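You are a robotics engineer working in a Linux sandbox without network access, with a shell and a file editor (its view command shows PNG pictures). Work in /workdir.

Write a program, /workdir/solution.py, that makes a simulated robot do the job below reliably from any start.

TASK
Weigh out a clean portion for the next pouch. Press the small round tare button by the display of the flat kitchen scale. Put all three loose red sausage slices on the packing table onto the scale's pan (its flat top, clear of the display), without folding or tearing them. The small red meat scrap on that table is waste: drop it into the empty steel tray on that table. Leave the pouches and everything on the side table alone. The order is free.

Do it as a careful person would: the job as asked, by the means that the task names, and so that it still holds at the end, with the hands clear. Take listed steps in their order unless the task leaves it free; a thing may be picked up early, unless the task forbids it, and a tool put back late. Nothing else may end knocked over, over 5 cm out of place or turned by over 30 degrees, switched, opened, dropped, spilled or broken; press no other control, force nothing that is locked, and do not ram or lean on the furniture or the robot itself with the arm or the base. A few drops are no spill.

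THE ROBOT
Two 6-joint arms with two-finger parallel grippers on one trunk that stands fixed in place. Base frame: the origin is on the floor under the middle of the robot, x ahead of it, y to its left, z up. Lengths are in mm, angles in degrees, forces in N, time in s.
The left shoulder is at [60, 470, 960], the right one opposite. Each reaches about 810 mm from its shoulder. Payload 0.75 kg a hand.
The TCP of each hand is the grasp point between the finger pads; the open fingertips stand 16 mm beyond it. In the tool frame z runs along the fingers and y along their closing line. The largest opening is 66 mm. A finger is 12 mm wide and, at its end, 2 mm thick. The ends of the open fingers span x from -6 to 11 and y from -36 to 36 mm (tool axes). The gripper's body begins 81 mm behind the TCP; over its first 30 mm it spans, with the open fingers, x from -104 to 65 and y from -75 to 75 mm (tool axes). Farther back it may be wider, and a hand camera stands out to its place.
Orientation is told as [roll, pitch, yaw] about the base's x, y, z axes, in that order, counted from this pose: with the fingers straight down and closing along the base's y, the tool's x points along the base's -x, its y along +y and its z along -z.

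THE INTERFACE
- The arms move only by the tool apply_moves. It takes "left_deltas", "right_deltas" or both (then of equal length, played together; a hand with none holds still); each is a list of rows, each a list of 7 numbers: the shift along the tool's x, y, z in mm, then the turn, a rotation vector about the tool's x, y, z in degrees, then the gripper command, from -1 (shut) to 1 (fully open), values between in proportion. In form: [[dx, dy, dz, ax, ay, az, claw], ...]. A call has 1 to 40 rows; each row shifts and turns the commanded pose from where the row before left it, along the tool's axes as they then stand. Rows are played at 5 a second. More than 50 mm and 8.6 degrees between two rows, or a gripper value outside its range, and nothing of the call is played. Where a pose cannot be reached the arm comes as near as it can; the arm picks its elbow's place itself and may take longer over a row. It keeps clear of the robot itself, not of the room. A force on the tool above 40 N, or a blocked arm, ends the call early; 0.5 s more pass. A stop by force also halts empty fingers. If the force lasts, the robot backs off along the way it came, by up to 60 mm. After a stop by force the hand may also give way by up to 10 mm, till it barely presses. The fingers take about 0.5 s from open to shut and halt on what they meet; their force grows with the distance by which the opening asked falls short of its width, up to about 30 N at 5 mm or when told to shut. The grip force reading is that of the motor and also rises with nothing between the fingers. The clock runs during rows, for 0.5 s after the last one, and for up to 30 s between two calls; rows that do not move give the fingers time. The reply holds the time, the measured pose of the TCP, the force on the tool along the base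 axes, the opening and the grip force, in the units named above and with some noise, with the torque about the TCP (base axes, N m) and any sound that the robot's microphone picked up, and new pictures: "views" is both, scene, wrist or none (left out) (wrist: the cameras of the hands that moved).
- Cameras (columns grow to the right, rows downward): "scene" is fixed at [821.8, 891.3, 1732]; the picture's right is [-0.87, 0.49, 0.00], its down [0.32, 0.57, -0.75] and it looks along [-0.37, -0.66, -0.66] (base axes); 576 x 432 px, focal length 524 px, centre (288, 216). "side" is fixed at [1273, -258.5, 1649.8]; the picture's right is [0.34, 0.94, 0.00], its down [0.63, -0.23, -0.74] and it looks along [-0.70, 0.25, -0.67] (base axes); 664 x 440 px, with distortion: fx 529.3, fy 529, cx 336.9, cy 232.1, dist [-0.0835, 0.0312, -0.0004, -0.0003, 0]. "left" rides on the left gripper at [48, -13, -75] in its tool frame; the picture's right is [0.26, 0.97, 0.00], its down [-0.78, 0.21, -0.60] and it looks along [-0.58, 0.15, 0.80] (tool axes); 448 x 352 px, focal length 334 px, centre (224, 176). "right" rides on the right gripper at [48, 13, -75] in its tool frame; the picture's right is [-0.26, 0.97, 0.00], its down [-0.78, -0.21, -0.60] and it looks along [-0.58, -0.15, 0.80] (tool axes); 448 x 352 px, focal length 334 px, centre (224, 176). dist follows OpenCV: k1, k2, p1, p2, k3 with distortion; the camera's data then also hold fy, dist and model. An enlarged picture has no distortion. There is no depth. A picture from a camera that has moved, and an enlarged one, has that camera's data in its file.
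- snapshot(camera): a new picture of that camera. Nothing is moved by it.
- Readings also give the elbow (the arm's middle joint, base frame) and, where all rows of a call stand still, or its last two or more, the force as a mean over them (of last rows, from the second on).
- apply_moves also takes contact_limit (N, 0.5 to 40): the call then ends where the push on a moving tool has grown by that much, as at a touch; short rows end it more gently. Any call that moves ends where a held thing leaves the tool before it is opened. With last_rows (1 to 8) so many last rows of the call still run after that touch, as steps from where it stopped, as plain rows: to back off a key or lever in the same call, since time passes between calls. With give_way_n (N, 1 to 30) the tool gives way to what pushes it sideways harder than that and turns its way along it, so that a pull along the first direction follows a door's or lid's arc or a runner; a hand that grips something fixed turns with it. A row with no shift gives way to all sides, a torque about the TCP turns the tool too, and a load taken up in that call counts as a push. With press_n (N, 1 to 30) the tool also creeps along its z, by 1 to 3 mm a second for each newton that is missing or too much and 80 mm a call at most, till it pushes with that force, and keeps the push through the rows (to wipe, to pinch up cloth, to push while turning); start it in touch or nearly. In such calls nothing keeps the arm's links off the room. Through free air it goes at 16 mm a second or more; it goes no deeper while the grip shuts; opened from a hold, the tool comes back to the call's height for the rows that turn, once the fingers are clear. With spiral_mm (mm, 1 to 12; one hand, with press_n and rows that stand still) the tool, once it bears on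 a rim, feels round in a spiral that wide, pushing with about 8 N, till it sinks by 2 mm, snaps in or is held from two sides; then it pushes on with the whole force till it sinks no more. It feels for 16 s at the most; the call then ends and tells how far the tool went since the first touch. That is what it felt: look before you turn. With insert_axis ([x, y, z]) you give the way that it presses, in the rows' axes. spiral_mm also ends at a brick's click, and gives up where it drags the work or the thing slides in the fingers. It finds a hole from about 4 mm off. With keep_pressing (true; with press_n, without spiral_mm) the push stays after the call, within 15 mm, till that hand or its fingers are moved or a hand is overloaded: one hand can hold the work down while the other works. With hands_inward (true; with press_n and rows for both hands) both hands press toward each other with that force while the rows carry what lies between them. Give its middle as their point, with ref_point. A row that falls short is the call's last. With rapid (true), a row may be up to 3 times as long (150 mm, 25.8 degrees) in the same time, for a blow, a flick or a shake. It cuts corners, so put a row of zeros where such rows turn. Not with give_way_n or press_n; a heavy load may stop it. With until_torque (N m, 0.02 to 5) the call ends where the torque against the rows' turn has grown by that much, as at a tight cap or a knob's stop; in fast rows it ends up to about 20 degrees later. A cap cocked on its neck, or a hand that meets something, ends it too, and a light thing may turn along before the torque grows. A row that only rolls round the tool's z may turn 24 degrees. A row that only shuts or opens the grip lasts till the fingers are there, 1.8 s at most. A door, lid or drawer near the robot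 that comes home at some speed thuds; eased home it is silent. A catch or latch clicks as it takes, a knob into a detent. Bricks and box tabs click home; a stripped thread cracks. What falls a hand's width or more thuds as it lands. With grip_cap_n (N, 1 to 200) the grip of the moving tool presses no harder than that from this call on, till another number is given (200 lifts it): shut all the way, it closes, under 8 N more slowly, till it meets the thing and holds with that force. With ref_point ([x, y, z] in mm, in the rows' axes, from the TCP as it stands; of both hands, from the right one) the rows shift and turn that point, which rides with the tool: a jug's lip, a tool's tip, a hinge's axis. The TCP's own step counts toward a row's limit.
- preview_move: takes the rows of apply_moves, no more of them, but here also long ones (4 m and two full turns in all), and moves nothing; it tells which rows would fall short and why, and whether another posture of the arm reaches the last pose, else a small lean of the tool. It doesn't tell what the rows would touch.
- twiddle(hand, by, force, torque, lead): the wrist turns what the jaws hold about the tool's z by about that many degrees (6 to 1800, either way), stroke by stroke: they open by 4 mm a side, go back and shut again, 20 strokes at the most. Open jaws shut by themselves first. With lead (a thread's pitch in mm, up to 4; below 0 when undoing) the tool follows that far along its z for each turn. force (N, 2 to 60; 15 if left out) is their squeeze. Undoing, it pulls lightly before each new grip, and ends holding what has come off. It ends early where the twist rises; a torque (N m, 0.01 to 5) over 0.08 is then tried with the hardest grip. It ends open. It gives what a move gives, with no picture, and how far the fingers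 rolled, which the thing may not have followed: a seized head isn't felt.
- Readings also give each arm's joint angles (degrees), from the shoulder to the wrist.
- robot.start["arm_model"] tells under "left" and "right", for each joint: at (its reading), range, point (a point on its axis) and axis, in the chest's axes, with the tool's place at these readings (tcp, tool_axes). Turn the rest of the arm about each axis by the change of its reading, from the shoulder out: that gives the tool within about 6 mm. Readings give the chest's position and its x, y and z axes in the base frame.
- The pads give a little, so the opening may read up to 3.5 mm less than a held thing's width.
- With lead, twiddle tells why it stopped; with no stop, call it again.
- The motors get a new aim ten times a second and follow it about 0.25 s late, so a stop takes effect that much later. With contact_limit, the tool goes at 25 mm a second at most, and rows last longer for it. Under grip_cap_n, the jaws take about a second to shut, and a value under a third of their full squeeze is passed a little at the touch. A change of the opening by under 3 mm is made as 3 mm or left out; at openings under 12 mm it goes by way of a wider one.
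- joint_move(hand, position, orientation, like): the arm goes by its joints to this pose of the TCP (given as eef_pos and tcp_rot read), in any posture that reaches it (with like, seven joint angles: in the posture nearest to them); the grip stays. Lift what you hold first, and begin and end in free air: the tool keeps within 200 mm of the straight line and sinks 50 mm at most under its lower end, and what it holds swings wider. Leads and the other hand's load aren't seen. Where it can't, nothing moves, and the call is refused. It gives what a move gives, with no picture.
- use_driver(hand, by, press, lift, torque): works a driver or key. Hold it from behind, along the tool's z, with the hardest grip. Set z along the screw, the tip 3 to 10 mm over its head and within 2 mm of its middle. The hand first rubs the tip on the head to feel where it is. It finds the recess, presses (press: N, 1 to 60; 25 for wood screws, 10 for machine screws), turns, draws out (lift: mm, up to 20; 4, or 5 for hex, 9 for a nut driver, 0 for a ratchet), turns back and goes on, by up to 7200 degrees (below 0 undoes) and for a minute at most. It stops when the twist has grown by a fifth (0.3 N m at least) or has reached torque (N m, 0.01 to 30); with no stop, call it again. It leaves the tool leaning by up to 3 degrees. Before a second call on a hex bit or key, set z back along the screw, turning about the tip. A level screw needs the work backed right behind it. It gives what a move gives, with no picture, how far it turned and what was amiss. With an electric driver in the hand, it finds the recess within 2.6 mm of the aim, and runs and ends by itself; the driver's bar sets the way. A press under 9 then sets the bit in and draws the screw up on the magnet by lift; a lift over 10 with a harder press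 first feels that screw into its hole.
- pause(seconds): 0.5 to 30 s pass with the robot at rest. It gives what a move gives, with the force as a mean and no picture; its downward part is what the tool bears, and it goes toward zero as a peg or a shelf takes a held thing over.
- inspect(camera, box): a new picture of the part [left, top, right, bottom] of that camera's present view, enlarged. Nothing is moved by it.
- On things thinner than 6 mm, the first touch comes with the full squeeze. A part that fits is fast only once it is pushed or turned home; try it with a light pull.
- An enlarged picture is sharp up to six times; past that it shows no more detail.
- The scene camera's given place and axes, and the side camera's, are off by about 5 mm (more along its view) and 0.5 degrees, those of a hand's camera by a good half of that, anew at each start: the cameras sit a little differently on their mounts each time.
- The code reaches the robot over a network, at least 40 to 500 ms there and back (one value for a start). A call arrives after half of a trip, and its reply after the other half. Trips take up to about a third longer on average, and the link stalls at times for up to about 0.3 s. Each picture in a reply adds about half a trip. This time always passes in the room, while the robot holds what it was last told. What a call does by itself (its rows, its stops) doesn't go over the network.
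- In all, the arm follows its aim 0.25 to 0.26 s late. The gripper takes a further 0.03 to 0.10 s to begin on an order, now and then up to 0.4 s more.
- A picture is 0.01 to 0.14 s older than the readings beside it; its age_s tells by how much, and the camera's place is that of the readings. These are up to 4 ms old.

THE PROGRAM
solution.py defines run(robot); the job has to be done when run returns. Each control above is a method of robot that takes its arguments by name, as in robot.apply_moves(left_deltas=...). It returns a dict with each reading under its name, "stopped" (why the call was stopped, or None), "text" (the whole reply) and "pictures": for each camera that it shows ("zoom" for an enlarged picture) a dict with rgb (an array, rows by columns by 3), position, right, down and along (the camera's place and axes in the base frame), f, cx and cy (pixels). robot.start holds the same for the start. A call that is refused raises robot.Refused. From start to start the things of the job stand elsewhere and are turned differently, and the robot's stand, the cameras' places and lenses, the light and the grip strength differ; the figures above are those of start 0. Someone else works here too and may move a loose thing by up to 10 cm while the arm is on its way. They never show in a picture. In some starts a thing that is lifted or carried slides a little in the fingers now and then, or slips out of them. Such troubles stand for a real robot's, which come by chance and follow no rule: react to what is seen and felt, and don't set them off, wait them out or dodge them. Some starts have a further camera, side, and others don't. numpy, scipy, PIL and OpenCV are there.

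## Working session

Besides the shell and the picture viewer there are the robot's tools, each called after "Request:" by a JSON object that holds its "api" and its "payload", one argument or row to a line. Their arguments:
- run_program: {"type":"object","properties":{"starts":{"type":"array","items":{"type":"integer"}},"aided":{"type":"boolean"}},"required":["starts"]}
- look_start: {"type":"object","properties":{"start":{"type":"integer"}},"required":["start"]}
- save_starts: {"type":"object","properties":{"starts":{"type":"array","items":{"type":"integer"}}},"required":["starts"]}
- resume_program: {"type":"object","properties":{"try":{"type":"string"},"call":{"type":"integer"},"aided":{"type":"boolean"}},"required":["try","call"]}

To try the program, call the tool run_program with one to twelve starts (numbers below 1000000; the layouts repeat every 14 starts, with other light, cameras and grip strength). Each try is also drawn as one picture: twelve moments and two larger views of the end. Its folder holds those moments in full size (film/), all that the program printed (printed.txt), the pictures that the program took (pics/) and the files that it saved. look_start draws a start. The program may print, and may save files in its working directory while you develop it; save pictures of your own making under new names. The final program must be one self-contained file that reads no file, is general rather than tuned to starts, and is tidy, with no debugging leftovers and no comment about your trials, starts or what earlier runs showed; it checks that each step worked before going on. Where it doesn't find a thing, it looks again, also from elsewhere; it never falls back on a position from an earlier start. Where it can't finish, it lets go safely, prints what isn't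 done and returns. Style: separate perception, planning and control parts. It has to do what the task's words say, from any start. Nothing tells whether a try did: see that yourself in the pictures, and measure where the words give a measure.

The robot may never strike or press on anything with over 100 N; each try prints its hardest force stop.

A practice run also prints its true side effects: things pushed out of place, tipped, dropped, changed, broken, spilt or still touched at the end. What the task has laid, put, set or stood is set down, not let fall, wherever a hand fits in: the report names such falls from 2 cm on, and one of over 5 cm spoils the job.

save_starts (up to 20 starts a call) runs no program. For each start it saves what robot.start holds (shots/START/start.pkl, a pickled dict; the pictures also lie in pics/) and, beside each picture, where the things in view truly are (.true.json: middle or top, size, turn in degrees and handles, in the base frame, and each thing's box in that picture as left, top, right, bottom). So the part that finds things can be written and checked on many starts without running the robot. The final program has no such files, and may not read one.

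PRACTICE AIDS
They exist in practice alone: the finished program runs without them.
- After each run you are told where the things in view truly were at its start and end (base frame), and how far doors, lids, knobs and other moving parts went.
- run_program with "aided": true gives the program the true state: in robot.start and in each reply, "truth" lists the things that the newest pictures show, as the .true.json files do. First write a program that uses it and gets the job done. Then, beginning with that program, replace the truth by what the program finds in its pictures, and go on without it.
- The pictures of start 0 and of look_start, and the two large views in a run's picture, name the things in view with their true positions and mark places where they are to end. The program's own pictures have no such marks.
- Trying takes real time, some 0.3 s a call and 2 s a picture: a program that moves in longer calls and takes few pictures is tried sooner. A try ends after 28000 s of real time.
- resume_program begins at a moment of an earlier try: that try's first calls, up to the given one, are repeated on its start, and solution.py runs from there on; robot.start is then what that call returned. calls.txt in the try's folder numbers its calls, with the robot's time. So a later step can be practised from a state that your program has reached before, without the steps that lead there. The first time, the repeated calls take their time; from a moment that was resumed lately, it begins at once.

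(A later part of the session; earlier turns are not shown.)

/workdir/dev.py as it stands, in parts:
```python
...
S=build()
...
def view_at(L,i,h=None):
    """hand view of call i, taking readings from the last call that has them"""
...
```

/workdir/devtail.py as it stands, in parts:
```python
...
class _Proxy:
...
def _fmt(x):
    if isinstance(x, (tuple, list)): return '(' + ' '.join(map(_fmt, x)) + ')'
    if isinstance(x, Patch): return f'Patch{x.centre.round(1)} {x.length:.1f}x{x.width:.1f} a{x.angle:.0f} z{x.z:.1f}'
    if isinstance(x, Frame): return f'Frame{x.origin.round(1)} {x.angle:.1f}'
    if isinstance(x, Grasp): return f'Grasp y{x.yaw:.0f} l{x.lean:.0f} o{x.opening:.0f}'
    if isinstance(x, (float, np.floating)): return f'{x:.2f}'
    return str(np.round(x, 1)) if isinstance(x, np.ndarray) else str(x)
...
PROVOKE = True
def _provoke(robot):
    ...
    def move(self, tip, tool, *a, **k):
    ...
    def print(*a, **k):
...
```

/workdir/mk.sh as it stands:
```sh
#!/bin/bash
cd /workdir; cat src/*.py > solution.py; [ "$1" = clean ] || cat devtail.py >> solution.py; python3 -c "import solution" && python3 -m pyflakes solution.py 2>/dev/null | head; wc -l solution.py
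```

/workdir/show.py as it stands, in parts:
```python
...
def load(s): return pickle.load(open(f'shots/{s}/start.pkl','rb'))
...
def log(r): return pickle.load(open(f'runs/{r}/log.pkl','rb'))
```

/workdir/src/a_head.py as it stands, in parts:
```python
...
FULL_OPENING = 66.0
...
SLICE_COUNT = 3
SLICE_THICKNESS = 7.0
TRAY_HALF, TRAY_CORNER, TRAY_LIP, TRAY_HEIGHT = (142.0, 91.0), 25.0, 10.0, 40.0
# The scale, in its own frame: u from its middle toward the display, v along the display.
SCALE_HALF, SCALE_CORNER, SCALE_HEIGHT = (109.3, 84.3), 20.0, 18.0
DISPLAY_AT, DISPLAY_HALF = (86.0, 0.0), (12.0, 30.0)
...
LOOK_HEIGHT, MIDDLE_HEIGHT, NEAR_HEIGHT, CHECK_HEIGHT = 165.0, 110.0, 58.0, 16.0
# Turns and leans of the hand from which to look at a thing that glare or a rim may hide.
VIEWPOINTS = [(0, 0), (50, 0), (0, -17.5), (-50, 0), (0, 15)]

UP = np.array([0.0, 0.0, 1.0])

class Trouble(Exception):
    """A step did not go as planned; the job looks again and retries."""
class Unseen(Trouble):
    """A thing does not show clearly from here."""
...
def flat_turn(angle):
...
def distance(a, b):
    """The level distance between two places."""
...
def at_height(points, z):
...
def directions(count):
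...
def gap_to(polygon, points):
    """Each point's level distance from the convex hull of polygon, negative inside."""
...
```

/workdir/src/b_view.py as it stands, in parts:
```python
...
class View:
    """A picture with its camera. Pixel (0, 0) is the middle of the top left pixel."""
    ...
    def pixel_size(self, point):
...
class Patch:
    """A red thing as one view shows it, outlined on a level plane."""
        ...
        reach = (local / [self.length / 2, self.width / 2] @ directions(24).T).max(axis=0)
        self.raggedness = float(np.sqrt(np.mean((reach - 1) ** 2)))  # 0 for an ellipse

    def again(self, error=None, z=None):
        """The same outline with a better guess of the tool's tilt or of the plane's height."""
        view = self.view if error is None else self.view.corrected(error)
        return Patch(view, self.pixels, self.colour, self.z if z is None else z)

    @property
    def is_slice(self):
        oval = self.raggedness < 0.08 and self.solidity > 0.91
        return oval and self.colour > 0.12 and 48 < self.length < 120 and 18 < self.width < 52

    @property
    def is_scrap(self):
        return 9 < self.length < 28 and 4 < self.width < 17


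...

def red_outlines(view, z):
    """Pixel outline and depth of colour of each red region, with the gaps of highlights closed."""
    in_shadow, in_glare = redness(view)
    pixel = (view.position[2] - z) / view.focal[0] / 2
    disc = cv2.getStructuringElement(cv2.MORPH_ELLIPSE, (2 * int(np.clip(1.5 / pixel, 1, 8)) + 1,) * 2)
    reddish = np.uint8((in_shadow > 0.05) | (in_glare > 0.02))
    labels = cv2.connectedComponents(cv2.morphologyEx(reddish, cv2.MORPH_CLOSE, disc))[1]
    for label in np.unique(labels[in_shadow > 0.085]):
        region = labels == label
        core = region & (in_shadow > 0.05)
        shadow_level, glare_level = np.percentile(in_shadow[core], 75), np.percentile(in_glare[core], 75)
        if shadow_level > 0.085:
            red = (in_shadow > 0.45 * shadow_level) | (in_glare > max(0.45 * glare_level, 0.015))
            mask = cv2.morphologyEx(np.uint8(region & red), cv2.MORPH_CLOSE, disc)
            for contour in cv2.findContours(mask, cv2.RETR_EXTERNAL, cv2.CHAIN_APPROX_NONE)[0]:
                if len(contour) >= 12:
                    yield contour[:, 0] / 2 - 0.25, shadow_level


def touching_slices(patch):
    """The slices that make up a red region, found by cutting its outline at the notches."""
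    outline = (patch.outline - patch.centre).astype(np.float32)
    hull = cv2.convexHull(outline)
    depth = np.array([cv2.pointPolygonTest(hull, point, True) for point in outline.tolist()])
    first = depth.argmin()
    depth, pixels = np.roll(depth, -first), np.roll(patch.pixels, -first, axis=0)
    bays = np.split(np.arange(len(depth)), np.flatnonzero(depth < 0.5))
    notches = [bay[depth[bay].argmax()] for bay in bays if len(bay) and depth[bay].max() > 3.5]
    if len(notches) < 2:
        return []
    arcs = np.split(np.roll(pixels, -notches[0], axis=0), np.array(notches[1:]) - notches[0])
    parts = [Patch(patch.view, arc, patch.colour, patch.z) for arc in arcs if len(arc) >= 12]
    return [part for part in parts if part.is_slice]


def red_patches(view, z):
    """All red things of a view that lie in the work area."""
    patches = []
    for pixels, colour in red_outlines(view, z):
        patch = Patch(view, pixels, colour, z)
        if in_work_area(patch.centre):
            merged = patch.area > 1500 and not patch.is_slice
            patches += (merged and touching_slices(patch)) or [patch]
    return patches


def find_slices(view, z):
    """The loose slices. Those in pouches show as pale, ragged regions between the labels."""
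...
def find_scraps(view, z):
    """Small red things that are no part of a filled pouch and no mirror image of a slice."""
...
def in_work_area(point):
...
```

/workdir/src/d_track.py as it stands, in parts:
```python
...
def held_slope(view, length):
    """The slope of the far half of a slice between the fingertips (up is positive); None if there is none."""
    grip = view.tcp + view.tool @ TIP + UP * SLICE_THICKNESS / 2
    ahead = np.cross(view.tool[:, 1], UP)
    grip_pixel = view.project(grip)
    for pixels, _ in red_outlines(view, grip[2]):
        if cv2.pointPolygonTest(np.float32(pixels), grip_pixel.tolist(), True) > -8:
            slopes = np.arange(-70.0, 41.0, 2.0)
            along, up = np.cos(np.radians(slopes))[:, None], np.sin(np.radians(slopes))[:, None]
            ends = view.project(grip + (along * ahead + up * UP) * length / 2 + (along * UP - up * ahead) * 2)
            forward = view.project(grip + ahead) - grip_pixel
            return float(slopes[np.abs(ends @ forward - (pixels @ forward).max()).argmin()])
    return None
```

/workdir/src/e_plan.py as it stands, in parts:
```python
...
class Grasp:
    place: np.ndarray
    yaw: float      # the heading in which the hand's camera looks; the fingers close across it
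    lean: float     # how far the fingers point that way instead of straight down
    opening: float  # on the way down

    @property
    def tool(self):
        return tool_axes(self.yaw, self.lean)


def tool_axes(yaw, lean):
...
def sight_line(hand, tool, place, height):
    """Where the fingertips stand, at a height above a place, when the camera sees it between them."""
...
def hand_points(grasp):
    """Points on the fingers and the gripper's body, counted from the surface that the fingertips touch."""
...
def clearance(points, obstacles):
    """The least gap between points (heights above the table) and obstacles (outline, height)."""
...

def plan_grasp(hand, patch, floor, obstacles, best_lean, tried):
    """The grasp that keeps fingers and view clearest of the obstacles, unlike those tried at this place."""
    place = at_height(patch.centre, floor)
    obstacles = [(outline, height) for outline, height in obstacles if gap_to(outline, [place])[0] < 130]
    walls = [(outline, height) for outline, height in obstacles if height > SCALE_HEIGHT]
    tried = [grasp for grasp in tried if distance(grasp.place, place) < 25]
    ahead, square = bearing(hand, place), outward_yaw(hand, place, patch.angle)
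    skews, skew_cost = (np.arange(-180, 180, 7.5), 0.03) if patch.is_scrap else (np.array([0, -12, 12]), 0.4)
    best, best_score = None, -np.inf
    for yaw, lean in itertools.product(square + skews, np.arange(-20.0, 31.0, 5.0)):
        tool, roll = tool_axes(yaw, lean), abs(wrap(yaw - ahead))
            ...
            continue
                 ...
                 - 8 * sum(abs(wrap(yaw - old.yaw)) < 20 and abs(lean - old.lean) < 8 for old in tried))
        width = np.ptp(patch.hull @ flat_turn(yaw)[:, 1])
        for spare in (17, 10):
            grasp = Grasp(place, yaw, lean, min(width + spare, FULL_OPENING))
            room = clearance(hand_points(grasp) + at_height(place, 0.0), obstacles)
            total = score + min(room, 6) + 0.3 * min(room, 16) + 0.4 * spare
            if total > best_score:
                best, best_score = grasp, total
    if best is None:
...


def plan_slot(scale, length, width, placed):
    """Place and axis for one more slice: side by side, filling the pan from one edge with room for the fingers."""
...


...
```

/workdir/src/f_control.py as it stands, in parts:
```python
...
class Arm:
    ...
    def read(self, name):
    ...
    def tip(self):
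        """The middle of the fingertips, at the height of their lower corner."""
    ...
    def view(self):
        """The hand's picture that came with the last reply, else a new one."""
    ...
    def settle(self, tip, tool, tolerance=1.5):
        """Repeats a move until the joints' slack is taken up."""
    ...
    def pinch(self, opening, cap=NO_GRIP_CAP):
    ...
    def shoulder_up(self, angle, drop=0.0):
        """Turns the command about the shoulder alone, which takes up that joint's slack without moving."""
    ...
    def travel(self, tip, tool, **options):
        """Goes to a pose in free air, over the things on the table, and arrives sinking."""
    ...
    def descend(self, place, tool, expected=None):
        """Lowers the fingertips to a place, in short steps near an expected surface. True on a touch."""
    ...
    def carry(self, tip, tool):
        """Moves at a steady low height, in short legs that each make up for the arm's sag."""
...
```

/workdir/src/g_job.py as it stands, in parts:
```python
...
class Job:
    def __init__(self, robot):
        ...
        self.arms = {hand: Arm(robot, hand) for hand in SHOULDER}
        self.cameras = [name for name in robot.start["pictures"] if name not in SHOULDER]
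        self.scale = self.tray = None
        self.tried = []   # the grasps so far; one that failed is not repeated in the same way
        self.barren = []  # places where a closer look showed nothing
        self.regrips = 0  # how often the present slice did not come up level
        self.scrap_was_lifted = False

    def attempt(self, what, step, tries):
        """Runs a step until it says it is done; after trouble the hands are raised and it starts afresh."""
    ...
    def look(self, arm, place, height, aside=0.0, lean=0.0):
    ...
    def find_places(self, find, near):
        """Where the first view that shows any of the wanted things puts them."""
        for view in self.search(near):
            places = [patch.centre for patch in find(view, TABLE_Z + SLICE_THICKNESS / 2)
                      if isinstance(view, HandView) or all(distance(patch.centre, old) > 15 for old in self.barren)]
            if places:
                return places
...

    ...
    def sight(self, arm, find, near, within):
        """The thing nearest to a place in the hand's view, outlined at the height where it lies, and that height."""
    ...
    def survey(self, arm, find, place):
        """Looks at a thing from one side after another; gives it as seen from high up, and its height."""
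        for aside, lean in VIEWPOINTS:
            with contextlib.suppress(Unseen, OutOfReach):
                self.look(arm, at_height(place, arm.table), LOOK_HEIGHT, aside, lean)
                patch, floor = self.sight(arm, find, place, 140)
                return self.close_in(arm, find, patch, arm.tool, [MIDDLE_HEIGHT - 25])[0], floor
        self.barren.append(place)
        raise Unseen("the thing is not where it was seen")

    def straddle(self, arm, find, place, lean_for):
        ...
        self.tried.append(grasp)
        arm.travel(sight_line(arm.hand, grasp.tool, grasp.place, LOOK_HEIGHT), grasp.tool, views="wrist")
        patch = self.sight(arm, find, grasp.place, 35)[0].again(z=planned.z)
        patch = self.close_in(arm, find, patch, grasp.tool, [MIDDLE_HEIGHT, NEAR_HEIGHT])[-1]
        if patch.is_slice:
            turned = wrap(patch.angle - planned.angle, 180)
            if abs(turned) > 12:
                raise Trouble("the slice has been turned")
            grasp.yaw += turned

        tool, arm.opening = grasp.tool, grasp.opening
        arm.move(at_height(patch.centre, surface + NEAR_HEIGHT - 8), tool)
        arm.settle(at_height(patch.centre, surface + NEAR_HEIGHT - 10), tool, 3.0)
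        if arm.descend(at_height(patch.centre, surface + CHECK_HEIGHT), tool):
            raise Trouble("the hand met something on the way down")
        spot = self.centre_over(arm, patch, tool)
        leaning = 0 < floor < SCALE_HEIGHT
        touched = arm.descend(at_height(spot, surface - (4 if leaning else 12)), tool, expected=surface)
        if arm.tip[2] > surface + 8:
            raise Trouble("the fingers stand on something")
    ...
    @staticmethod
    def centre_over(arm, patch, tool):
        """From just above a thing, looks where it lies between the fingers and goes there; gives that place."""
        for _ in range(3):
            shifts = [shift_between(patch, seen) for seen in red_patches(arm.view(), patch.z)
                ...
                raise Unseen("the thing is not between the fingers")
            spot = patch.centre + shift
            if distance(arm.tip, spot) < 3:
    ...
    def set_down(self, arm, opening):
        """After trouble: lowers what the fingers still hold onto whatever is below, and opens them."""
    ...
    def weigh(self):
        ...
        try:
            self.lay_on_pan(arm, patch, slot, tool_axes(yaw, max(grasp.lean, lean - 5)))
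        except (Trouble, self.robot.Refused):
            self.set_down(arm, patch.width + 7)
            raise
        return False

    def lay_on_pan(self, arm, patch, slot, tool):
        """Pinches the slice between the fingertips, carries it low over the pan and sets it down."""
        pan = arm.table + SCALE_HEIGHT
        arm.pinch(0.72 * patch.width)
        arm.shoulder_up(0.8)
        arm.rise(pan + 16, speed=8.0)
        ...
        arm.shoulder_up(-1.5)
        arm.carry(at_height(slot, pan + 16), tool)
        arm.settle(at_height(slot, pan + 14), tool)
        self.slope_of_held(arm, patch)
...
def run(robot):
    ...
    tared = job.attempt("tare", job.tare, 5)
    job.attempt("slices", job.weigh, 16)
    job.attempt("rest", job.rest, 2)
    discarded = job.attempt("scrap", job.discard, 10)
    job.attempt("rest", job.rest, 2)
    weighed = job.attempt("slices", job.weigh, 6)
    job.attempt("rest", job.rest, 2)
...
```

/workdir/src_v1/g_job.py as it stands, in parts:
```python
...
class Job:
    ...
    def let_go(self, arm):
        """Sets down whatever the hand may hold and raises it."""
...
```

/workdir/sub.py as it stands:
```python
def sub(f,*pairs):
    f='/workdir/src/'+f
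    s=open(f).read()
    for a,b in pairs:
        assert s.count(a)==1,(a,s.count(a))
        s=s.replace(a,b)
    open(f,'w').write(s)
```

View /workdir/v/a.png

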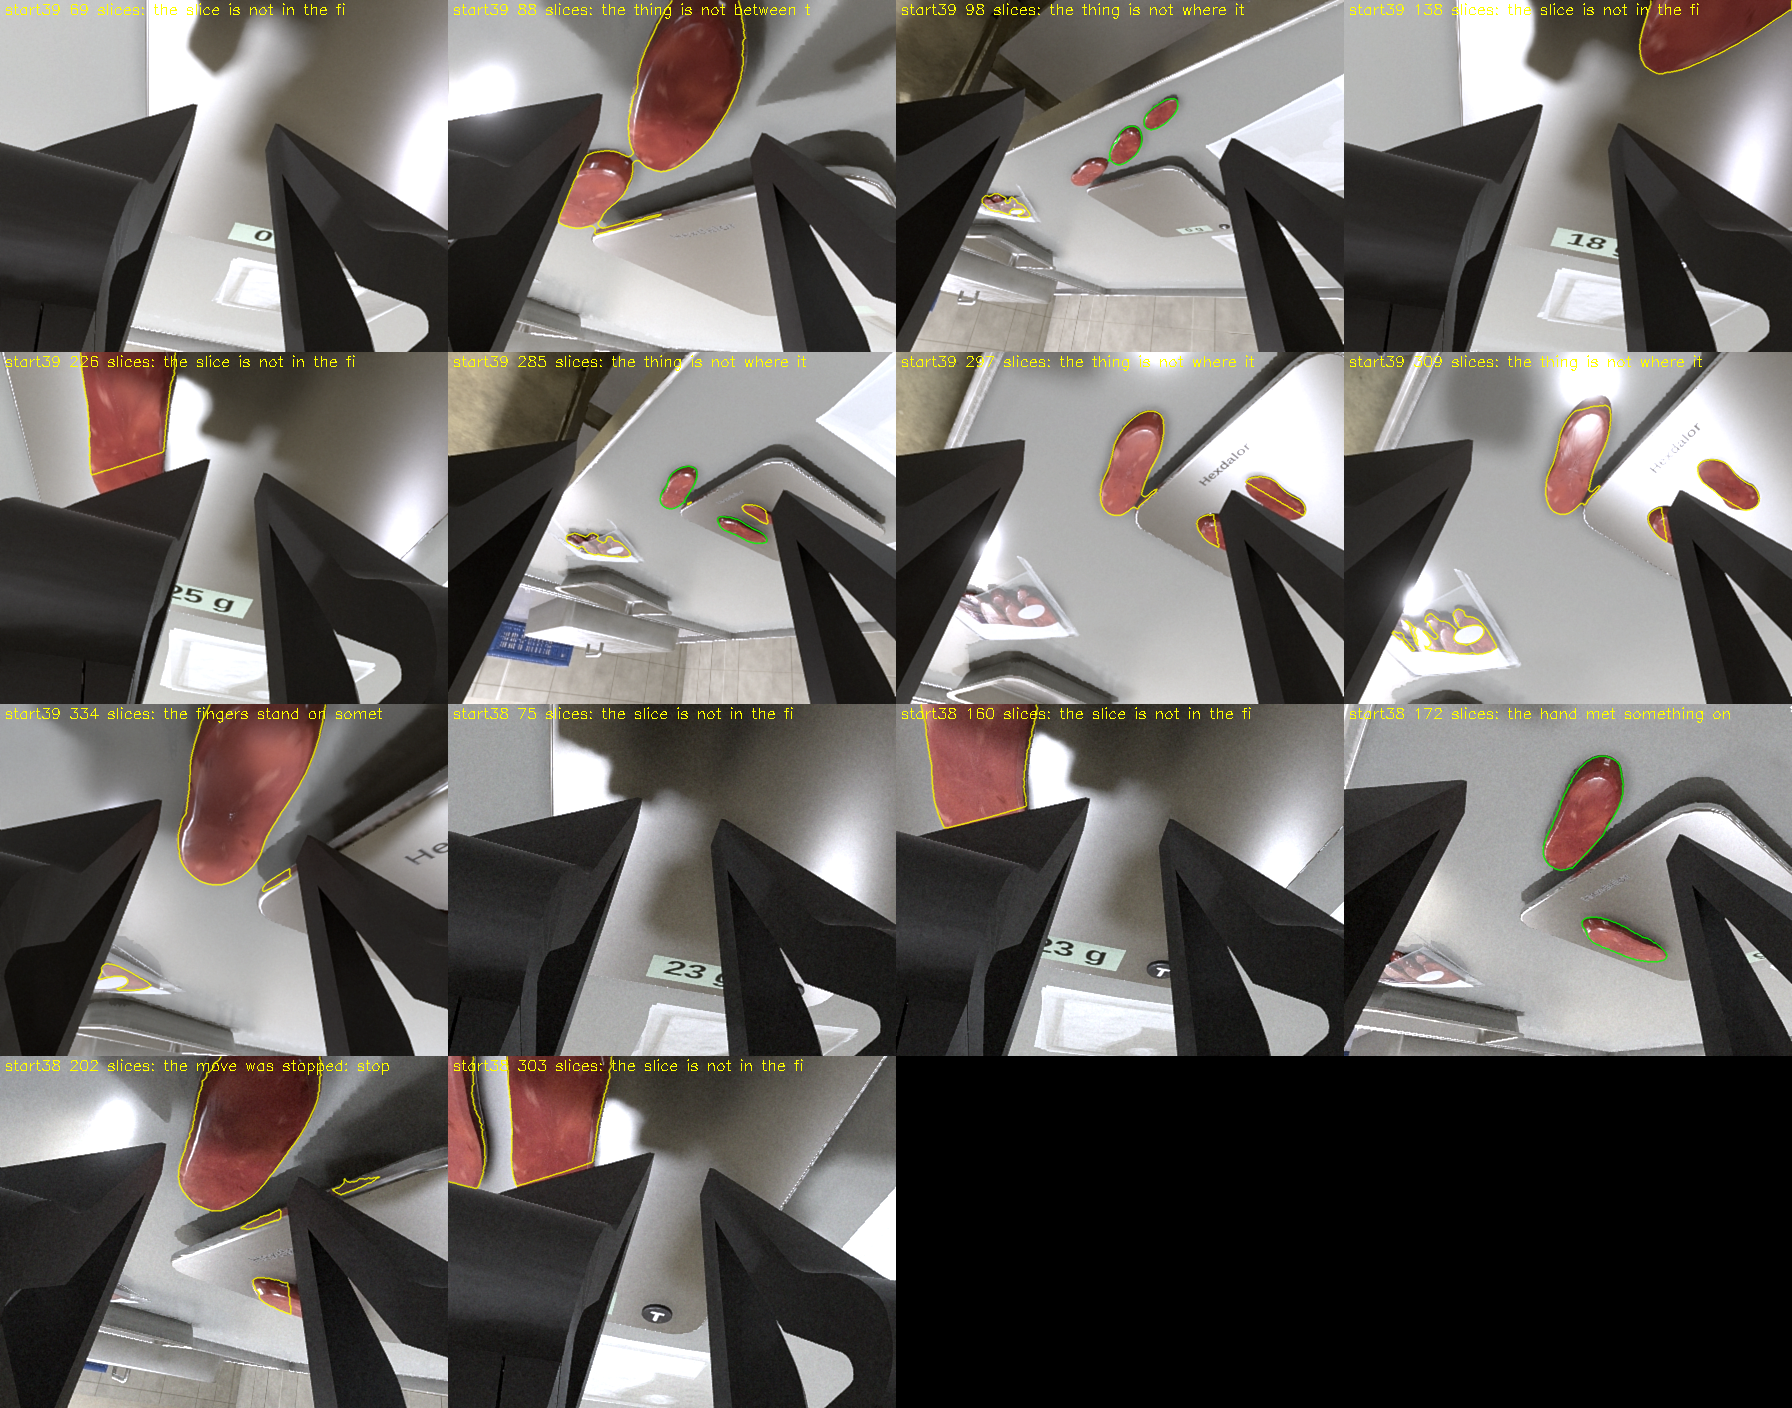

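```bash
cd /workdir && cat > t.py <<'EOF'
from sub import sub
sub('b_view.py',
('''def touching_slices(patch):''','''def cut_at_necks(patch):
    """The large parts of a red region, without the thin strips that join them or that mirror them in steel."""
    mask = np.zeros(np.multiply(patch.view.free.shape, 2), np.uint8)
    cv2.fillPoly(mask, [np.int32(np.round(2 * patch.pixels + 0.5))], 1)
    pixel = patch.view.pixel_size(at_height(patch.centre, patch.z)) / 2
    count, cores = cv2.connectedComponents(cv2.erode(mask, disc(4.5 / pixel)))
    parts = []
    for core in range(1, count):
        part = mask * (cv2.distanceTransform(np.uint8(cores != core), cv2.DIST_L2, 5) < 6.5 / pixel)
        parts += [Patch(patch.view, pixels, patch.colour, patch.z) for pixels in outlines_of(part)]
    return [part for part in parts if part.length > 35]


def touching_slices(patch):'''),
('''def red_outlines(view, z):''','''def disc(radius):
    return cv2.getStructuringElement(cv2.MORPH_ELLIPSE, (2 * int(radius) + 1,) * 2)


def outlines_of(mask):
    """The outlines in a mask of twice the picture's size, in the picture's pixels."""
    contours = cv2.findContours(mask, cv2.RETR_EXTERNAL, cv2.CHAIN_APPROX_NONE)[0]
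    return [contour[:, 0] / 2 - 0.25 for contour in contours if len(contour) >= 12]


def red_outlines(view, z):'''),
('''    disc = cv2.getStructuringElement(cv2.MORPH_ELLIPSE, (2 * int(np.clip(1.5 / pixel, 1, 8)) + 1,) * 2)
''','''    bridge = disc(np.clip(1.5 / pixel, 1, 8))
'''),
('cv2.morphologyEx(reddish, cv2.MORPH_CLOSE, disc)','cv2.morphologyEx(reddish, cv2.MORPH_CLOSE, bridge)'),
('''            mask = cv2.morphologyEx(np.uint8(region & red), cv2.MORPH_CLOSE, disc)
            for contour in cv2.findContours(mask, cv2.RETR_EXTERNAL, cv2.CHAIN_APPROX_NONE)[0]:
                if len(contour) >= 12:
                    yield contour[:, 0] / 2 - 0.25, shadow_level
''','''            for pixels in outlines_of(cv2.morphologyEx(np.uint8(region & red), cv2.MORPH_CLOSE, bridge)):
                yield pixels, shadow_level
'''),
('''    patches = []
    for pixels, colour in red_outlines(view, z):
        patch = Patch(view, pixels, colour, z)
        if in_work_area(patch.centre):
            merged = patch.area > 1500 and not patch.is_slice
            patches += (merged and touching_slices(patch)) or [patch]
    return patches
''','''    patches = [Patch(view, pixels, colour, z) for pixels, colour in red_outlines(view, z)]
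    patches = [patch for patch in patches if in_work_area(patch.centre)]
    for split in (cut_at_necks, touching_slices):
        patches = [part for patch in patches for part in (split(patch) if patch.may_be_joined else []) or [patch]]
    return patches
'''),
('''    @property
    def is_scrap(self):''','''    @property
    def may_be_joined(self):
        return self.area > 800 and self.colour > BARE_MEAT and not (self.is_slice and self.solidity > 0.96)

    @property
    def is_scrap(self):'''),
('self.colour > 0.12 and','self.colour > BARE_MEAT and'),
)
sub('a_head.py',('SLICE_THICKNESS = 7.0\n','SLICE_THICKNESS = 7.0\nBARE_MEAT = 0.12  # least depth of red of meat that no film covers\nPINCH = 0.72      # the fingers\' opening on a slice as a part of its width; it springs back from that\n'))
sub('d_track.py',
('''            return float(slopes[np.abs(ends @ forward - (pixels @ forward).max()).argmin()])
''','''            slope = slopes[np.abs(ends @ forward - (pixels @ forward).max()).argmin()]
            return float(slope) if slope < slopes[-1] else 0.0  # longer than any slope makes it: two overlap
'''))
sub('e_plan.py',
('''    opening: float  # on the way down
''','''    width: float    # of the thing between the fingertips
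    opening: float  # on the way down
    room: float = np.inf       # between the hand and what stands around
    pull: np.ndarray = None    # set where the thing is only to be drawn this far along the table
'''),
('''def plan_grasp(hand, patch, floor, obstacles, best_lean, tried):
    """The grasp that keeps fingers and view clearest of the obstacles, unlike those tried at this place."""
    place = at_height(patch.centre, floor)
    obstacles = [(outline, height) for outline, height in obstacles if gap_to(outline, [place])[0] < 130]
''','''def grasp_at(hand, patch, place, obstacles, best_lean, tried):
    """The grasp that keeps fingers and view clearest of the obstacles, unlike those tried at this place."""
'''),
('''        width = np.ptp(patch.hull @ flat_turn(yaw)[:, 1])
        for spare in (17, 10):
            grasp = Grasp(place, yaw, lean, min(width + spare, FULL_OPENING))
            room = clearance(hand_points(grasp) + at_height(place, 0.0), obstacles)
            total = score + min(room, 6) + 0.3 * min(room, 16) + 0.4 * spare
''','''        along, across = ((patch.outline - place[:2]) @ flat_turn(yaw)).T
        width = np.ptp(across[np.abs(along) < 10])
        for spare in (17, 10):
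            grasp = Grasp(place, yaw, lean, width, min(width + spare, FULL_OPENING))
            grasp.room = clearance(hand_points(grasp) + at_height(place, 0.0), obstacles)
            total = score + min(grasp.room, 6) + 0.3 * min(grasp.room, 16) + 0.4 * spare
'''),
('''def plan_slot(''','''def plan_grasp(hand, patch, surface, obstacles, best_lean, tried):
    """A grasp round a thing's middle or, where a finger does not fit beside a slice, one to pull it clear."""
    obstacles = [(outline, height) for outline, height in obstacles if gap_to(outline, [patch.centre])[0] < 130]
    middle = grasp_at(hand, patch, at_height(patch.centre, surface), obstacles, best_lean, tried)
    failures = sum(distance(grasp.place, patch.centre) < 10 for grasp in tried)
    if patch.is_scrap or middle.room > min(3 * failures, 6) - 1:
        return middle
    reach = 0.33 * patch.length * flat_turn(patch.angle)[:, 0]
    end = max((grasp_at(hand, patch, at_height(patch.centre + side * reach, surface), obstacles, best_lean, tried)
               for side in (-1, 1)), key=lambda grasp: grasp.room)
    end.pull = max(30 * directions(12), key=lambda pull: clearance(at_height(patch.hull + pull, 0.0), obstacles))
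    return end if end.room > middle.room + 1 else middle


def plan_slot('''),
)
sub('g_job.py',
('''        arm.travel(sight_line(arm.hand, grasp.tool, grasp.place, LOOK_HEIGHT), grasp.tool, views="wrist")
        patch = self.sight(arm, find, grasp.place, 35)[0].again(z=planned.z)
''','''        middle = at_height(planned.centre, surface)
        arm.travel(sight_line(arm.hand, grasp.tool, middle, LOOK_HEIGHT), grasp.tool, views="wrist")
        patch = self.sight(arm, find, middle, 50)[0].again(z=planned.z)
'''),
('''            if abs(turned) > 12:
                raise Trouble("the slice has been turned")
''','''            if abs(turned) > 12 or abs(patch.width - planned.width) > 6:
                raise Trouble("the slice does not lie as it did")
'''),
('''        tool, arm.opening = grasp.tool, grasp.opening
        arm.move(at_height(patch.centre, surface + NEAR_HEIGHT - 8), tool)
        arm.settle(at_height(patch.centre, surface + NEAR_HEIGHT - 10), tool, 3.0)
        if arm.descend(at_height(patch.centre, surface + CHECK_HEIGHT), tool):
            raise Trouble("the hand met something on the way down")
        spot = self.centre_over(arm, patch, tool)
''','''        tool, arm.opening = grasp.tool, grasp.opening
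        spot = patch.centre + (grasp.place - middle)[:2]
        arm.move(at_height(spot, surface + NEAR_HEIGHT - 8), tool)
        arm.settle(at_height(spot, surface + NEAR_HEIGHT - 10), tool, 3.0)
        check_height = CHECK_HEIGHT if grasp.room > 5 else SCALE_HEIGHT + 6
        if arm.descend(at_height(spot, surface + check_height), tool):
            raise Trouble("the hand met something on the way down")
        spot = self.centre_over(arm, patch, spot, tool)
'''),
('''    def centre_over(arm, patch, tool):
        """From just above a thing, looks where it lies between the fingers and goes there; gives that place."""
''','''    def centre_over(arm, patch, aim, tool):
        """From just above a thing, looks where a place on it truly lies and goes there; gives that place."""
'''),
('spot = patch.centre + shift','spot = aim + shift'),
('''            self.lay_on_pan(arm, patch, slot, tool_axes(yaw, max(grasp.lean, lean - 5)))
        except (Trouble, self.robot.Refused):
            self.set_down(arm, patch.width + 7)
            raise
        return False

    def lay_on_pan(self, arm, patch, slot, tool):
        """Pinches the slice between the fingertips, carries it low over the pan and sets it down."""
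        pan = arm.table + SCALE_HEIGHT
        arm.pinch(0.72 * patch.width)
''','''            if grasp.pull is None:
                self.lay_on_pan(arm, patch, grasp, slot, yaw, max(grasp.lean, lean - 5))
            else:
                self.pull_clear(arm, grasp)
        except (Trouble, self.robot.Refused):
            self.set_down(arm, patch.width + 7)
            raise
        return False

    @staticmethod
    def pull_clear(arm, grasp):
        """Draws a slice by its end to where the fingers fit round its middle."""
        arm.pinch(PINCH * grasp.width)
        arm.shoulder_up(0.8)
        arm.carry(at_height(arm.tip[:2] + grasp.pull, arm.tip[2] + 3), arm.tool)
        arm.let_go(grasp.opening)

    def lay_on_pan(self, arm, patch, grasp, slot, yaw, lean):
        """Pinches the slice between the fingertips, carries it end first low over the pan and sets it down."""
        pan, tool = arm.table + SCALE_HEIGHT, tool_axes(yaw, lean)
        arm.pinch(PINCH * patch.width)
'''),
('''        arm.carry(at_height(slot, pan + 16), tool)
''','''        arm.carry(at_height(arm.tip, pan + 16), tool_axes(yaw, grasp.lean))
        arm.carry(at_height(slot, pan + 16), tool)
'''),
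)
s=open('devtail.py').read()
s=s.replace("o{x.opening:.0f}'","o{x.opening:.0f} room{x.room:.1f} {\"\" if x.pull is None else x.pull.round()}'")
open('devtail.py','w').write(s)
EOF
python3 t.py && cat > t_all.py <<'EOF'
"""compare slices/scraps found by src_v2 and src over logged views"""
from dev import *
def build_dir(d):
    src=''.join(open(f).read() for f in sorted(glob.glob(d+'/*.py')))
    m=types.ModuleType('S0'); sys.modules['S0']=m; exec(compile(src,'S0','exec'),m.__dict__); return m
S0=build_dir('/workdir/src_v2')
import collections,time; C=collections.Counter(); T=0
for r in sys.argv[1:]:
    r=r.replace('runs/',''); L=log(r); off=50*(int(r.split('start')[1])%14==11)
    for i,e in enumerate(L):
        o=e[-1]
        for h in o.get('pictures',{}):
            if i==0 and h in('left','right'): continue
            v=view_at(L,i,h) if h in('left','right') else S.View(o['pictures'][h])
            if h in('left','right') and v.tcp[2]<900: continue
            t=time.time(); b=S.find_slices(v,853.5); T=max(T,time.time()-t); a=S0.find_slices(v,853.5)
            C['views']+=1; C['old']+=len(a); C['new']+=len(b)
            for p in b:
                if not(90<p.centre[1]<450 and p.centre[0]<650+off): print('FALSE?',r,i,h,p.centre,round(p.colour,2),round(p.length),round(p.width))
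            for p in a:
                if all(S.distance(p.centre,q.centre)>6 for q in b): print('lost',r,i,h,p.centre)
            a,b=S0.find_scraps(v,852.5),S.find_scraps(v,852.5); C['sc_old']+=len(a); C['sc_new']+=len(b)
            for p in b:
                if p.centre[1]>-120: print('scrap?',r,i,h,p.centre,round(p.colour,2),round(p.length),round(p.width),len(a))
print(C,T)
EOF
(python3 t_all.py runs/016_* > a.txt &  python3 t_all.py runs/015_* runs/014_* > b.txt; wait); cat a.txt b.txt | tail -70
```

```text
scrap? 016_start34 267 left [491.7 272.9] 0.27 20 11 1
scrap? 016_start35 164 left [331.1 -72.5] 0.12 22 11 1
scrap? 016_start36 478 left [443.4 292.2] 0.1 26 4 0
scrap? 016_start37 207 left [ 336.7 -114.3] 0.09 25 8 1
scrap? 016_start37 208 left [ 335.7 -105.6] 0.11 26 8 1
lost 016_start37 236 scene [768.4 709.8]
scrap? 016_start38 311 left [447.7 356.1] 0.11 9 4 1
scrap? 016_start38 316 left [452.3 352.7] 0.11 9 5 1
scrap? 016_start39 401 right [514.3 -33.1] 0.1 27 16 2
scrap? 016_start42 469 left [450.6 232.5] 0.09 27 4 1
Counter({'new': 1189, 'old': 807, 'views': 772, 'sc_old': 166, 'sc_new': 165}) 0.11379766464233398
lost 015_start11 0 side [405.3 331.4]
lost 015_start13 40 scene [703.2 606.6]
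scrap? 015_start6 129 left [336.2 -87.3] 0.1 19 13 1
scrap? 015_start6 130 left [335.5 -78.5] 0.11 19 10 1
scrap? 015_start9 134 left [ 340.8 -110.5] 0.13 25 10 1
scrap? 015_start9 135 left [339.1 -99. ] 0.14 25 9 1
lost 014_start10 172 side [521.2 260.9]
lost 014_start2 182 right [448.6  14.5]
scrap? 014_start7 133 left [340.9 -96.7] 0.09 17 9 1
scrap? 014_start7 134 left [337.4 -89. ] 0.11 21 10 1
Counter({'new': 923, 'old': 832, 'views': 592, 'sc_old': 173, 'sc_new': 172}) 0.1117713451385498
```

```bash
cd /workdir && cat > t.py <<'EOF'
from dev import *
import pickle,collections
SC={0:(492,-213),1:(322,-227),2:(324,-162),3:(468,-301),4:(374,-228),5:(348,-263),6:(338,-146),7:(409,-196),8:(334,-157),9:(378,-177),10:(379,-289),11:(367,-269),12:(343,-333),13:(358,-261)}
R=collections.defaultdict(list)
def do(v,n,kind,tag):
    for p in S.find_scraps(v,852.5):
        k='true' if S.distance(p.centre,SC[n%14])<40 else 'tray' if p.centre[1]<-170 and p.centre[0]>440 else 'false'
        R[kind,k].append(p.colour)
        if k=='false' and (kind!='hand' or p.colour>0.14): print(tag,p.centre,round(p.colour,2))
for r in sorted(glob.glob('runs/01[4-6]_*')):
    r=r[5:]; L=log(r); n=int(r.split('start')[1])
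    for i,e in enumerate(L):
        for h in e[-1].get('pictures',{}):
            if h in('left','right'):
                if i and (h=='right'):
                    v=view_at(L,i,h)
                    if v.tcp[2]>900: do(v,n,'hand',(r,i))
            elif i==0 or 'discard' in e[0]: do(S.View(e[-1]['pictures'][h]),n,h,(r,i,h))
for s in range(34):
    if os.path.exists(f'shots/{s}/start.pkl'):
        st=pickle.load(open(f'shots/{s}/start.pkl','rb'))
        for h in('scene','side'): do(S.View(st['pictures'][h]),s,h,(s,h))
np.set_printoptions(precision=3)
for k,a in sorted(R.items()): print(k,len(a),np.percentile(a,[0,5,25,50,95,100]))
EOF
python3 t.py
```

```text
('014_start1', 226) [ 432.9 -257.8] 0.17
('014_start10', 202, 'scene') [ 360.8 -251.4] 0.14
('014_start7', 212, 'scene') [ 305.5 -172.5] 0.14
('hand', 'false') 2 [0.1   0.103 0.118 0.136 0.168 0.171]
('hand', 'tray') 19 [0.179 0.18  0.233 0.241 0.26  0.262]
('hand', 'true') 113 [0.096 0.14  0.193 0.22  0.281 0.302]
('scene', 'false') 2 [0.137 0.137 0.137 0.138 0.138 0.138]
('scene', 'tray') 8 [0.09  0.093 0.109 0.127 0.15  0.151]
('scene', 'true') 75 [0.085 0.086 0.099 0.125 0.19  0.204]
('side', 'tray') 5 [0.091 0.091 0.094 0.096 0.106 0.108]
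('side', 'true') 31 [0.086 0.09  0.098 0.11  0.146 0.172]
```

```bash
cd /workdir && cat > t.py <<'EOF'
from sub import sub
sub('g_job.py',
('''        self.barren = []  # places where a closer look showed nothing
''','''        self.visits = []  # where the hand went to pick something up, once for each time
'''),
('''        """Where the first view that shows any of the wanted things puts them."""
''','''        """Where the first view that shows any wanted thing puts them; places that led nowhere come last."""
'''),
('''                      if isinstance(view, HandView) or all(distance(patch.centre, old) > 15 for old in self.barren)]
''','''                      if sum(distance(patch.centre, old) < 15 for old in self.visits) < PATIENCE]
'''),
('''        self.barren = []
        raise Unseen("it is nowhere to be seen")''','''        self.visits = []
        raise Unseen("it is nowhere to be seen")'''),
('''        for aside, lean in VIEWPOINTS:
            with contextlib.suppress(Unseen, OutOfReach):
                self.look(arm, at_height(place, arm.table), LOOK_HEIGHT, aside, lean)
''','''        self.visits.append(place)
        for aside, lean in VIEWPOINTS:
            with contextlib.suppress(Unseen, OutOfReach):
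                self.look(arm, at_height(place, arm.table), LOOK_HEIGHT, aside, lean)
'''),
('        self.barren.append(place)\n','        self.visits += [place] * PATIENCE\n'),
('job.attempt("slices", job.weigh, 16)','job.attempt("slices", job.weigh, 20)'),
('job.attempt("scrap", job.discard, 10)','job.attempt("scrap", job.discard, 14)'),
('job.attempt("slices", job.weigh, 6)','job.attempt("slices", job.weigh, 8)'),
)
sub('a_head.py',('''(-50, 0), (0, 15)]
''','''(-50, 0), (0, 15)]
PATIENCE = 4  # tries at one place before the rest of the table is searched
'''))
EOF
python3 t.py; ./mk.sh; grep -n "barren" src/*.py
```

```text
1472 solution.py
```

Request:
{"api": "resume_program", "payload": {
  "try": "016_start42",
  "call": 153
}}

```text
start 42: the program crashed; ended at 183 s after 0 calls; force stops 0; side effects: none; picture: runs/017_start42/film.png
truly, at the start (base frame, mm): kitchen scale tare button middle [631.0, 285.0, 869.0], slid to -0.0 (shut 0.0, open 2.0); loose sausage slice middle [388.0, 190.0, 855.0]; kitchen scale pan top [527.0, 230.0, 868.0], turned 90.0 degrees; loose sausage slice middle [389.0, 270.0, 854.0]; loose sausage slice middle [360.0, 340.0, 853.0]; sausage scrap middle [492.0, -213.0, 852.0], turned -76.0 degrees; steel tray middle [586.0, -343.0, 870.0], turned 6.0 degrees; slice of the part-filled pouch middle [400.0, -111.0, 861.0]; slice of the part-filled pouch middle [426.0, -96.0, 862.0]; part-filled pouch middle [418.0, -68.0, 861.0]; slice of the part-filled pouch middle [428.0, -78.0, 854.0]; slice of the part-filled pouch middle [445.0, -75.0, 862.0]; slice of the part-filled pouch middle [451.0, -54.0, 854.0]; slice of the part-filled pouch middle [462.0, -51.0, 861.0]; sealed sausage pack middle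 [595.0, 795.0, 894.0], turned 4.0 degrees; sealed sausage pack middle [598.0, 708.0, 865.0], turned -173.0 degrees
truly, at the end (base frame, mm): kitchen scale tare button middle [631.0, 285.0, 869.0], slid to -0.0 (shut 0.0, open 2.0); loose sausage slice middle [520.0, 186.0, 873.0]; kitchen scale pan top [527.0, 230.0, 868.0], turned 90.0 degrees; loose sausage slice middle [414.0, 252.0, 854.0]; loose sausage slice middle [360.0, 340.0, 853.0]; sausage scrap middle [492.0, -213.0, 852.0], turned -76.0 degrees; steel tray middle [586.0, -343.0, 870.0], turned 6.0 degrees; slice of the part-filled pouch middle [400.0, -111.0, 861.0]; slice of the part-filled pouch middle [407.0, -104.0, 854.0]; slice of the part-filled pouch middle [426.0, -96.0, 862.0]; kitchen scale middle [545.0, 230.0, 859.0], turned 90.0 degrees; part-filled pouch middle [418.0, -68.0, 861.0]; slice of the part-filled pouch middle [428.0, -78.0, 854.0]; slice of the part-filled pouch middle [445.0, -75.0, 862.0]; slice of the part-filled pouch middle [451.0, -54.0, 854.0]; slice of the part-filled pouch middle [462.0, -51.0, 861.0]
truly, parts that move: kitchen scale tare button slides from 0 (shut) to 2 (open) mm: -0 at the start, -0 to 2 on the way, -0 at the end
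Traceback (most recent call last):
  File "solution.py", line 1460, in run
    if PROVOKE: _provoke(robot)
                ~~~~~~~~^^^^^^^
  File "solution.py", line 1443, in _provoke
    rng = np.random.default_rng(int(robot.start['pictures']['scene']['rgb'].sum()) % 100000)
                                    ~~~~~~~~~~~~~~~~~~~~~~~^^^^^^^^^
KeyError: 'scene'
```

```bash
cd /workdir && python3 - <<'EOF'
s=open('/workdir/devtail.py').read()
s=s.replace("    if PROVOKE: _provoke(robot)\n","""    resumed = 'scene' not in robot.start['pictures']
    if resumed: robot.start['pictures']['scene'] = robot.snapshot(camera='scene')['pictures']['scene']
    if PROVOKE and not resumed: _provoke(robot)
""")
open('/workdir/devtail.py','w').write(s)
EOF
./mk.sh
```

```text
1474 solution.py
```

Request:
{"api": "resume_program", "payload": {
  "try": "016_start42",
  "call": 153
}}

```text
start 42: the program ran to its end; ended at 474 s after 230 calls; force stops 0; side effects: none; picture: runs/018_start42/film.png
truly, at the start (base frame, mm): kitchen scale tare button middle [631.0, 285.0, 869.0], slid to -0.0 (shut 0.0, open 2.0); loose sausage slice middle [388.0, 190.0, 855.0]; kitchen scale pan top [527.0, 230.0, 868.0], turned 90.0 degrees; loose sausage slice middle [389.0, 270.0, 854.0]; loose sausage slice middle [360.0, 340.0, 853.0]; sausage scrap middle [492.0, -213.0, 852.0], turned -76.0 degrees; steel tray middle [586.0, -343.0, 870.0], turned 6.0 degrees; slice of the part-filled pouch middle [400.0, -111.0, 861.0]; slice of the part-filled pouch middle [426.0, -96.0, 862.0]; part-filled pouch middle [418.0, -68.0, 861.0]; slice of the part-filled pouch middle [428.0, -78.0, 854.0]; slice of the part-filled pouch middle [445.0, -75.0, 862.0]; slice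 of the part-filled pouch middle [451.0, -54.0, 854.0]; slice of the part-filled pouch middle [462.0, -51.0, 861.0]; sealed sausage pack middle [595.0, 795.0, 894.0], turned 4.0 degrees; sealed sausage pack middle [598.0, 708.0, 865.0], turned -173.0 degrees
truly, at the end (base frame, mm): kitchen scale tare button middle [631.0, 285.0, 869.0], slid to -0.0 (shut 0.0, open 2.0); loose sausage slice middle [520.0, 186.0, 873.0]; kitchen scale pan top [527.0, 230.0, 868.0], turned 90.0 degrees; loose sausage slice middle [520.0, 233.0, 872.0]; loose sausage slice middle [525.0, 270.0, 871.0]; sausage scrap middle [630.0, -338.0, 857.0], turned -164.0 degrees; steel tray middle [666.0, -326.0, 870.0], turned 6.0 degrees; slice of the part-filled pouch middle [400.0, -111.0, 861.0]; slice of the part-filled pouch middle [407.0, -104.0, 854.0]; kitchen scale middle [545.0, 230.0, 859.0], turned 90.0 degrees; slice of the part-filled pouch middle [426.0, -96.0, 862.0]; part-filled pouch middle [418.0, -68.0, 861.0]; slice of the part-filled pouch middle [428.0, -78.0, 854.0]; slice of the part-filled pouch middle [445.0, -75.0, 862.0]; slice of the part-filled pouch middle [451.0, -54.0, 854.0]; slice of the part-filled pouch middle [462.0, -51.0, 861.0]
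truly, parts that move: kitchen scale tare button slides from 0 (shut) to 2 (open) mm: -0 at the start, -0 to 2 on the way, -0 at the end
Done: tared, three slices on the pan, scrap in the tray.
```

```bash
cd /workdir; grep -nE "plan_grasp|find_tray|pull_clear|!!|held_slope" runs/018_start42/out.txt | sed 's/ \+/ /g' | cut -c1-170; python3 margins.py 018_start42 016_start{34,35,36,37,38,39,45}
```

```text
51: # plan_grasp Grasp y-69 l20 o40 room1.5 [-26. -15.]
77:56 pinch<pull_clear<weigh 252.7 l [0. 0. 0. 0. 0. 0.] [403.2, 272.4, 868.4] [2.3, -17.7, -66.0] F [4.7, -2.3, 0.8] w 22.1 0.0 
78:57 shoulder_up<pull_clear<weigh 254.3 l [-2.6 0.9 -4.9 -0.4 -0.7 0.1] [402.7, 271.4, 870.4] [2.4, -18.1, -66.2] F [10.2, -5.1, -4.1] w 19.8 0.3 
79:58 move<carry<pull_clear<weigh 256.1 l [ -2.5 -14.8 -3. 0. 0. 0. ] [389.6, 264.5, 873.1] [2.5, -17.9, -66.3] F [6.7, -4.1, -5.6] w 21.3 0.0 
80:59 move<carry<pull_clear<weigh 257.2 l [ -2.2 -15.1 -0.2 0.1 -0.2 -0.1] [378.4, 256.9, 874.3] [2.5, -17.8, -66.2] F [14.0, -6.6, -3.9] w 21.3 0.1 
81:60 let_go<pull_clear<weigh 258.6 l [0. 0. 0. 0. 0. 0.] [377.1, 256.5, 873.8] [2.3, -18.0, -66.2] F [13.4, -7.4, -3.0] w 40.3 0.1 
95: # plan_grasp Grasp y-50 l20 o48 room6.7 
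125: # held_slope -6.00
139: # held_slope -8.00
160: # plan_grasp Grasp y-69 l10 o41 room14.4 
193: # held_slope -8.00
211: # held_slope -8.00
224: # find_tray (Frame[ 588. -349.9 890. ] 6.0 0.99)
233: # plan_grasp Grasp y107 l0 o27 room32.4 
268: # find_tray (Frame[ 667.6 -332.5 890. ] 6.0 0.99)
279: # find_tray (Frame[ 666.3 -339.2 890. ] 9.0 0.87)
289: # find_tray (Frame[ 664.6 -339.4 890. ] 3.0 0.86)
300: !! Done: tared, three slices on the pan, scrap in the tray.
018_start42 [ -3.7 -44.8] 95x32 a0 m11.8 | [-3.8  3. ] 93x29 a4 m17.9 | [-1.  40.3] 60x23 a-1 m21.2 gaps [19.1, 10.2]Traceback (most recent call last):
  File "/workdir/margins.py", line 6, in <module>
    i=max(k for k,e in enumerate(L) if 'locate_scale' in e[0] and any(h in e[-1].get('pictures',{}) for h in('left','right')))
ValueError: max() iterable argument is empty
```

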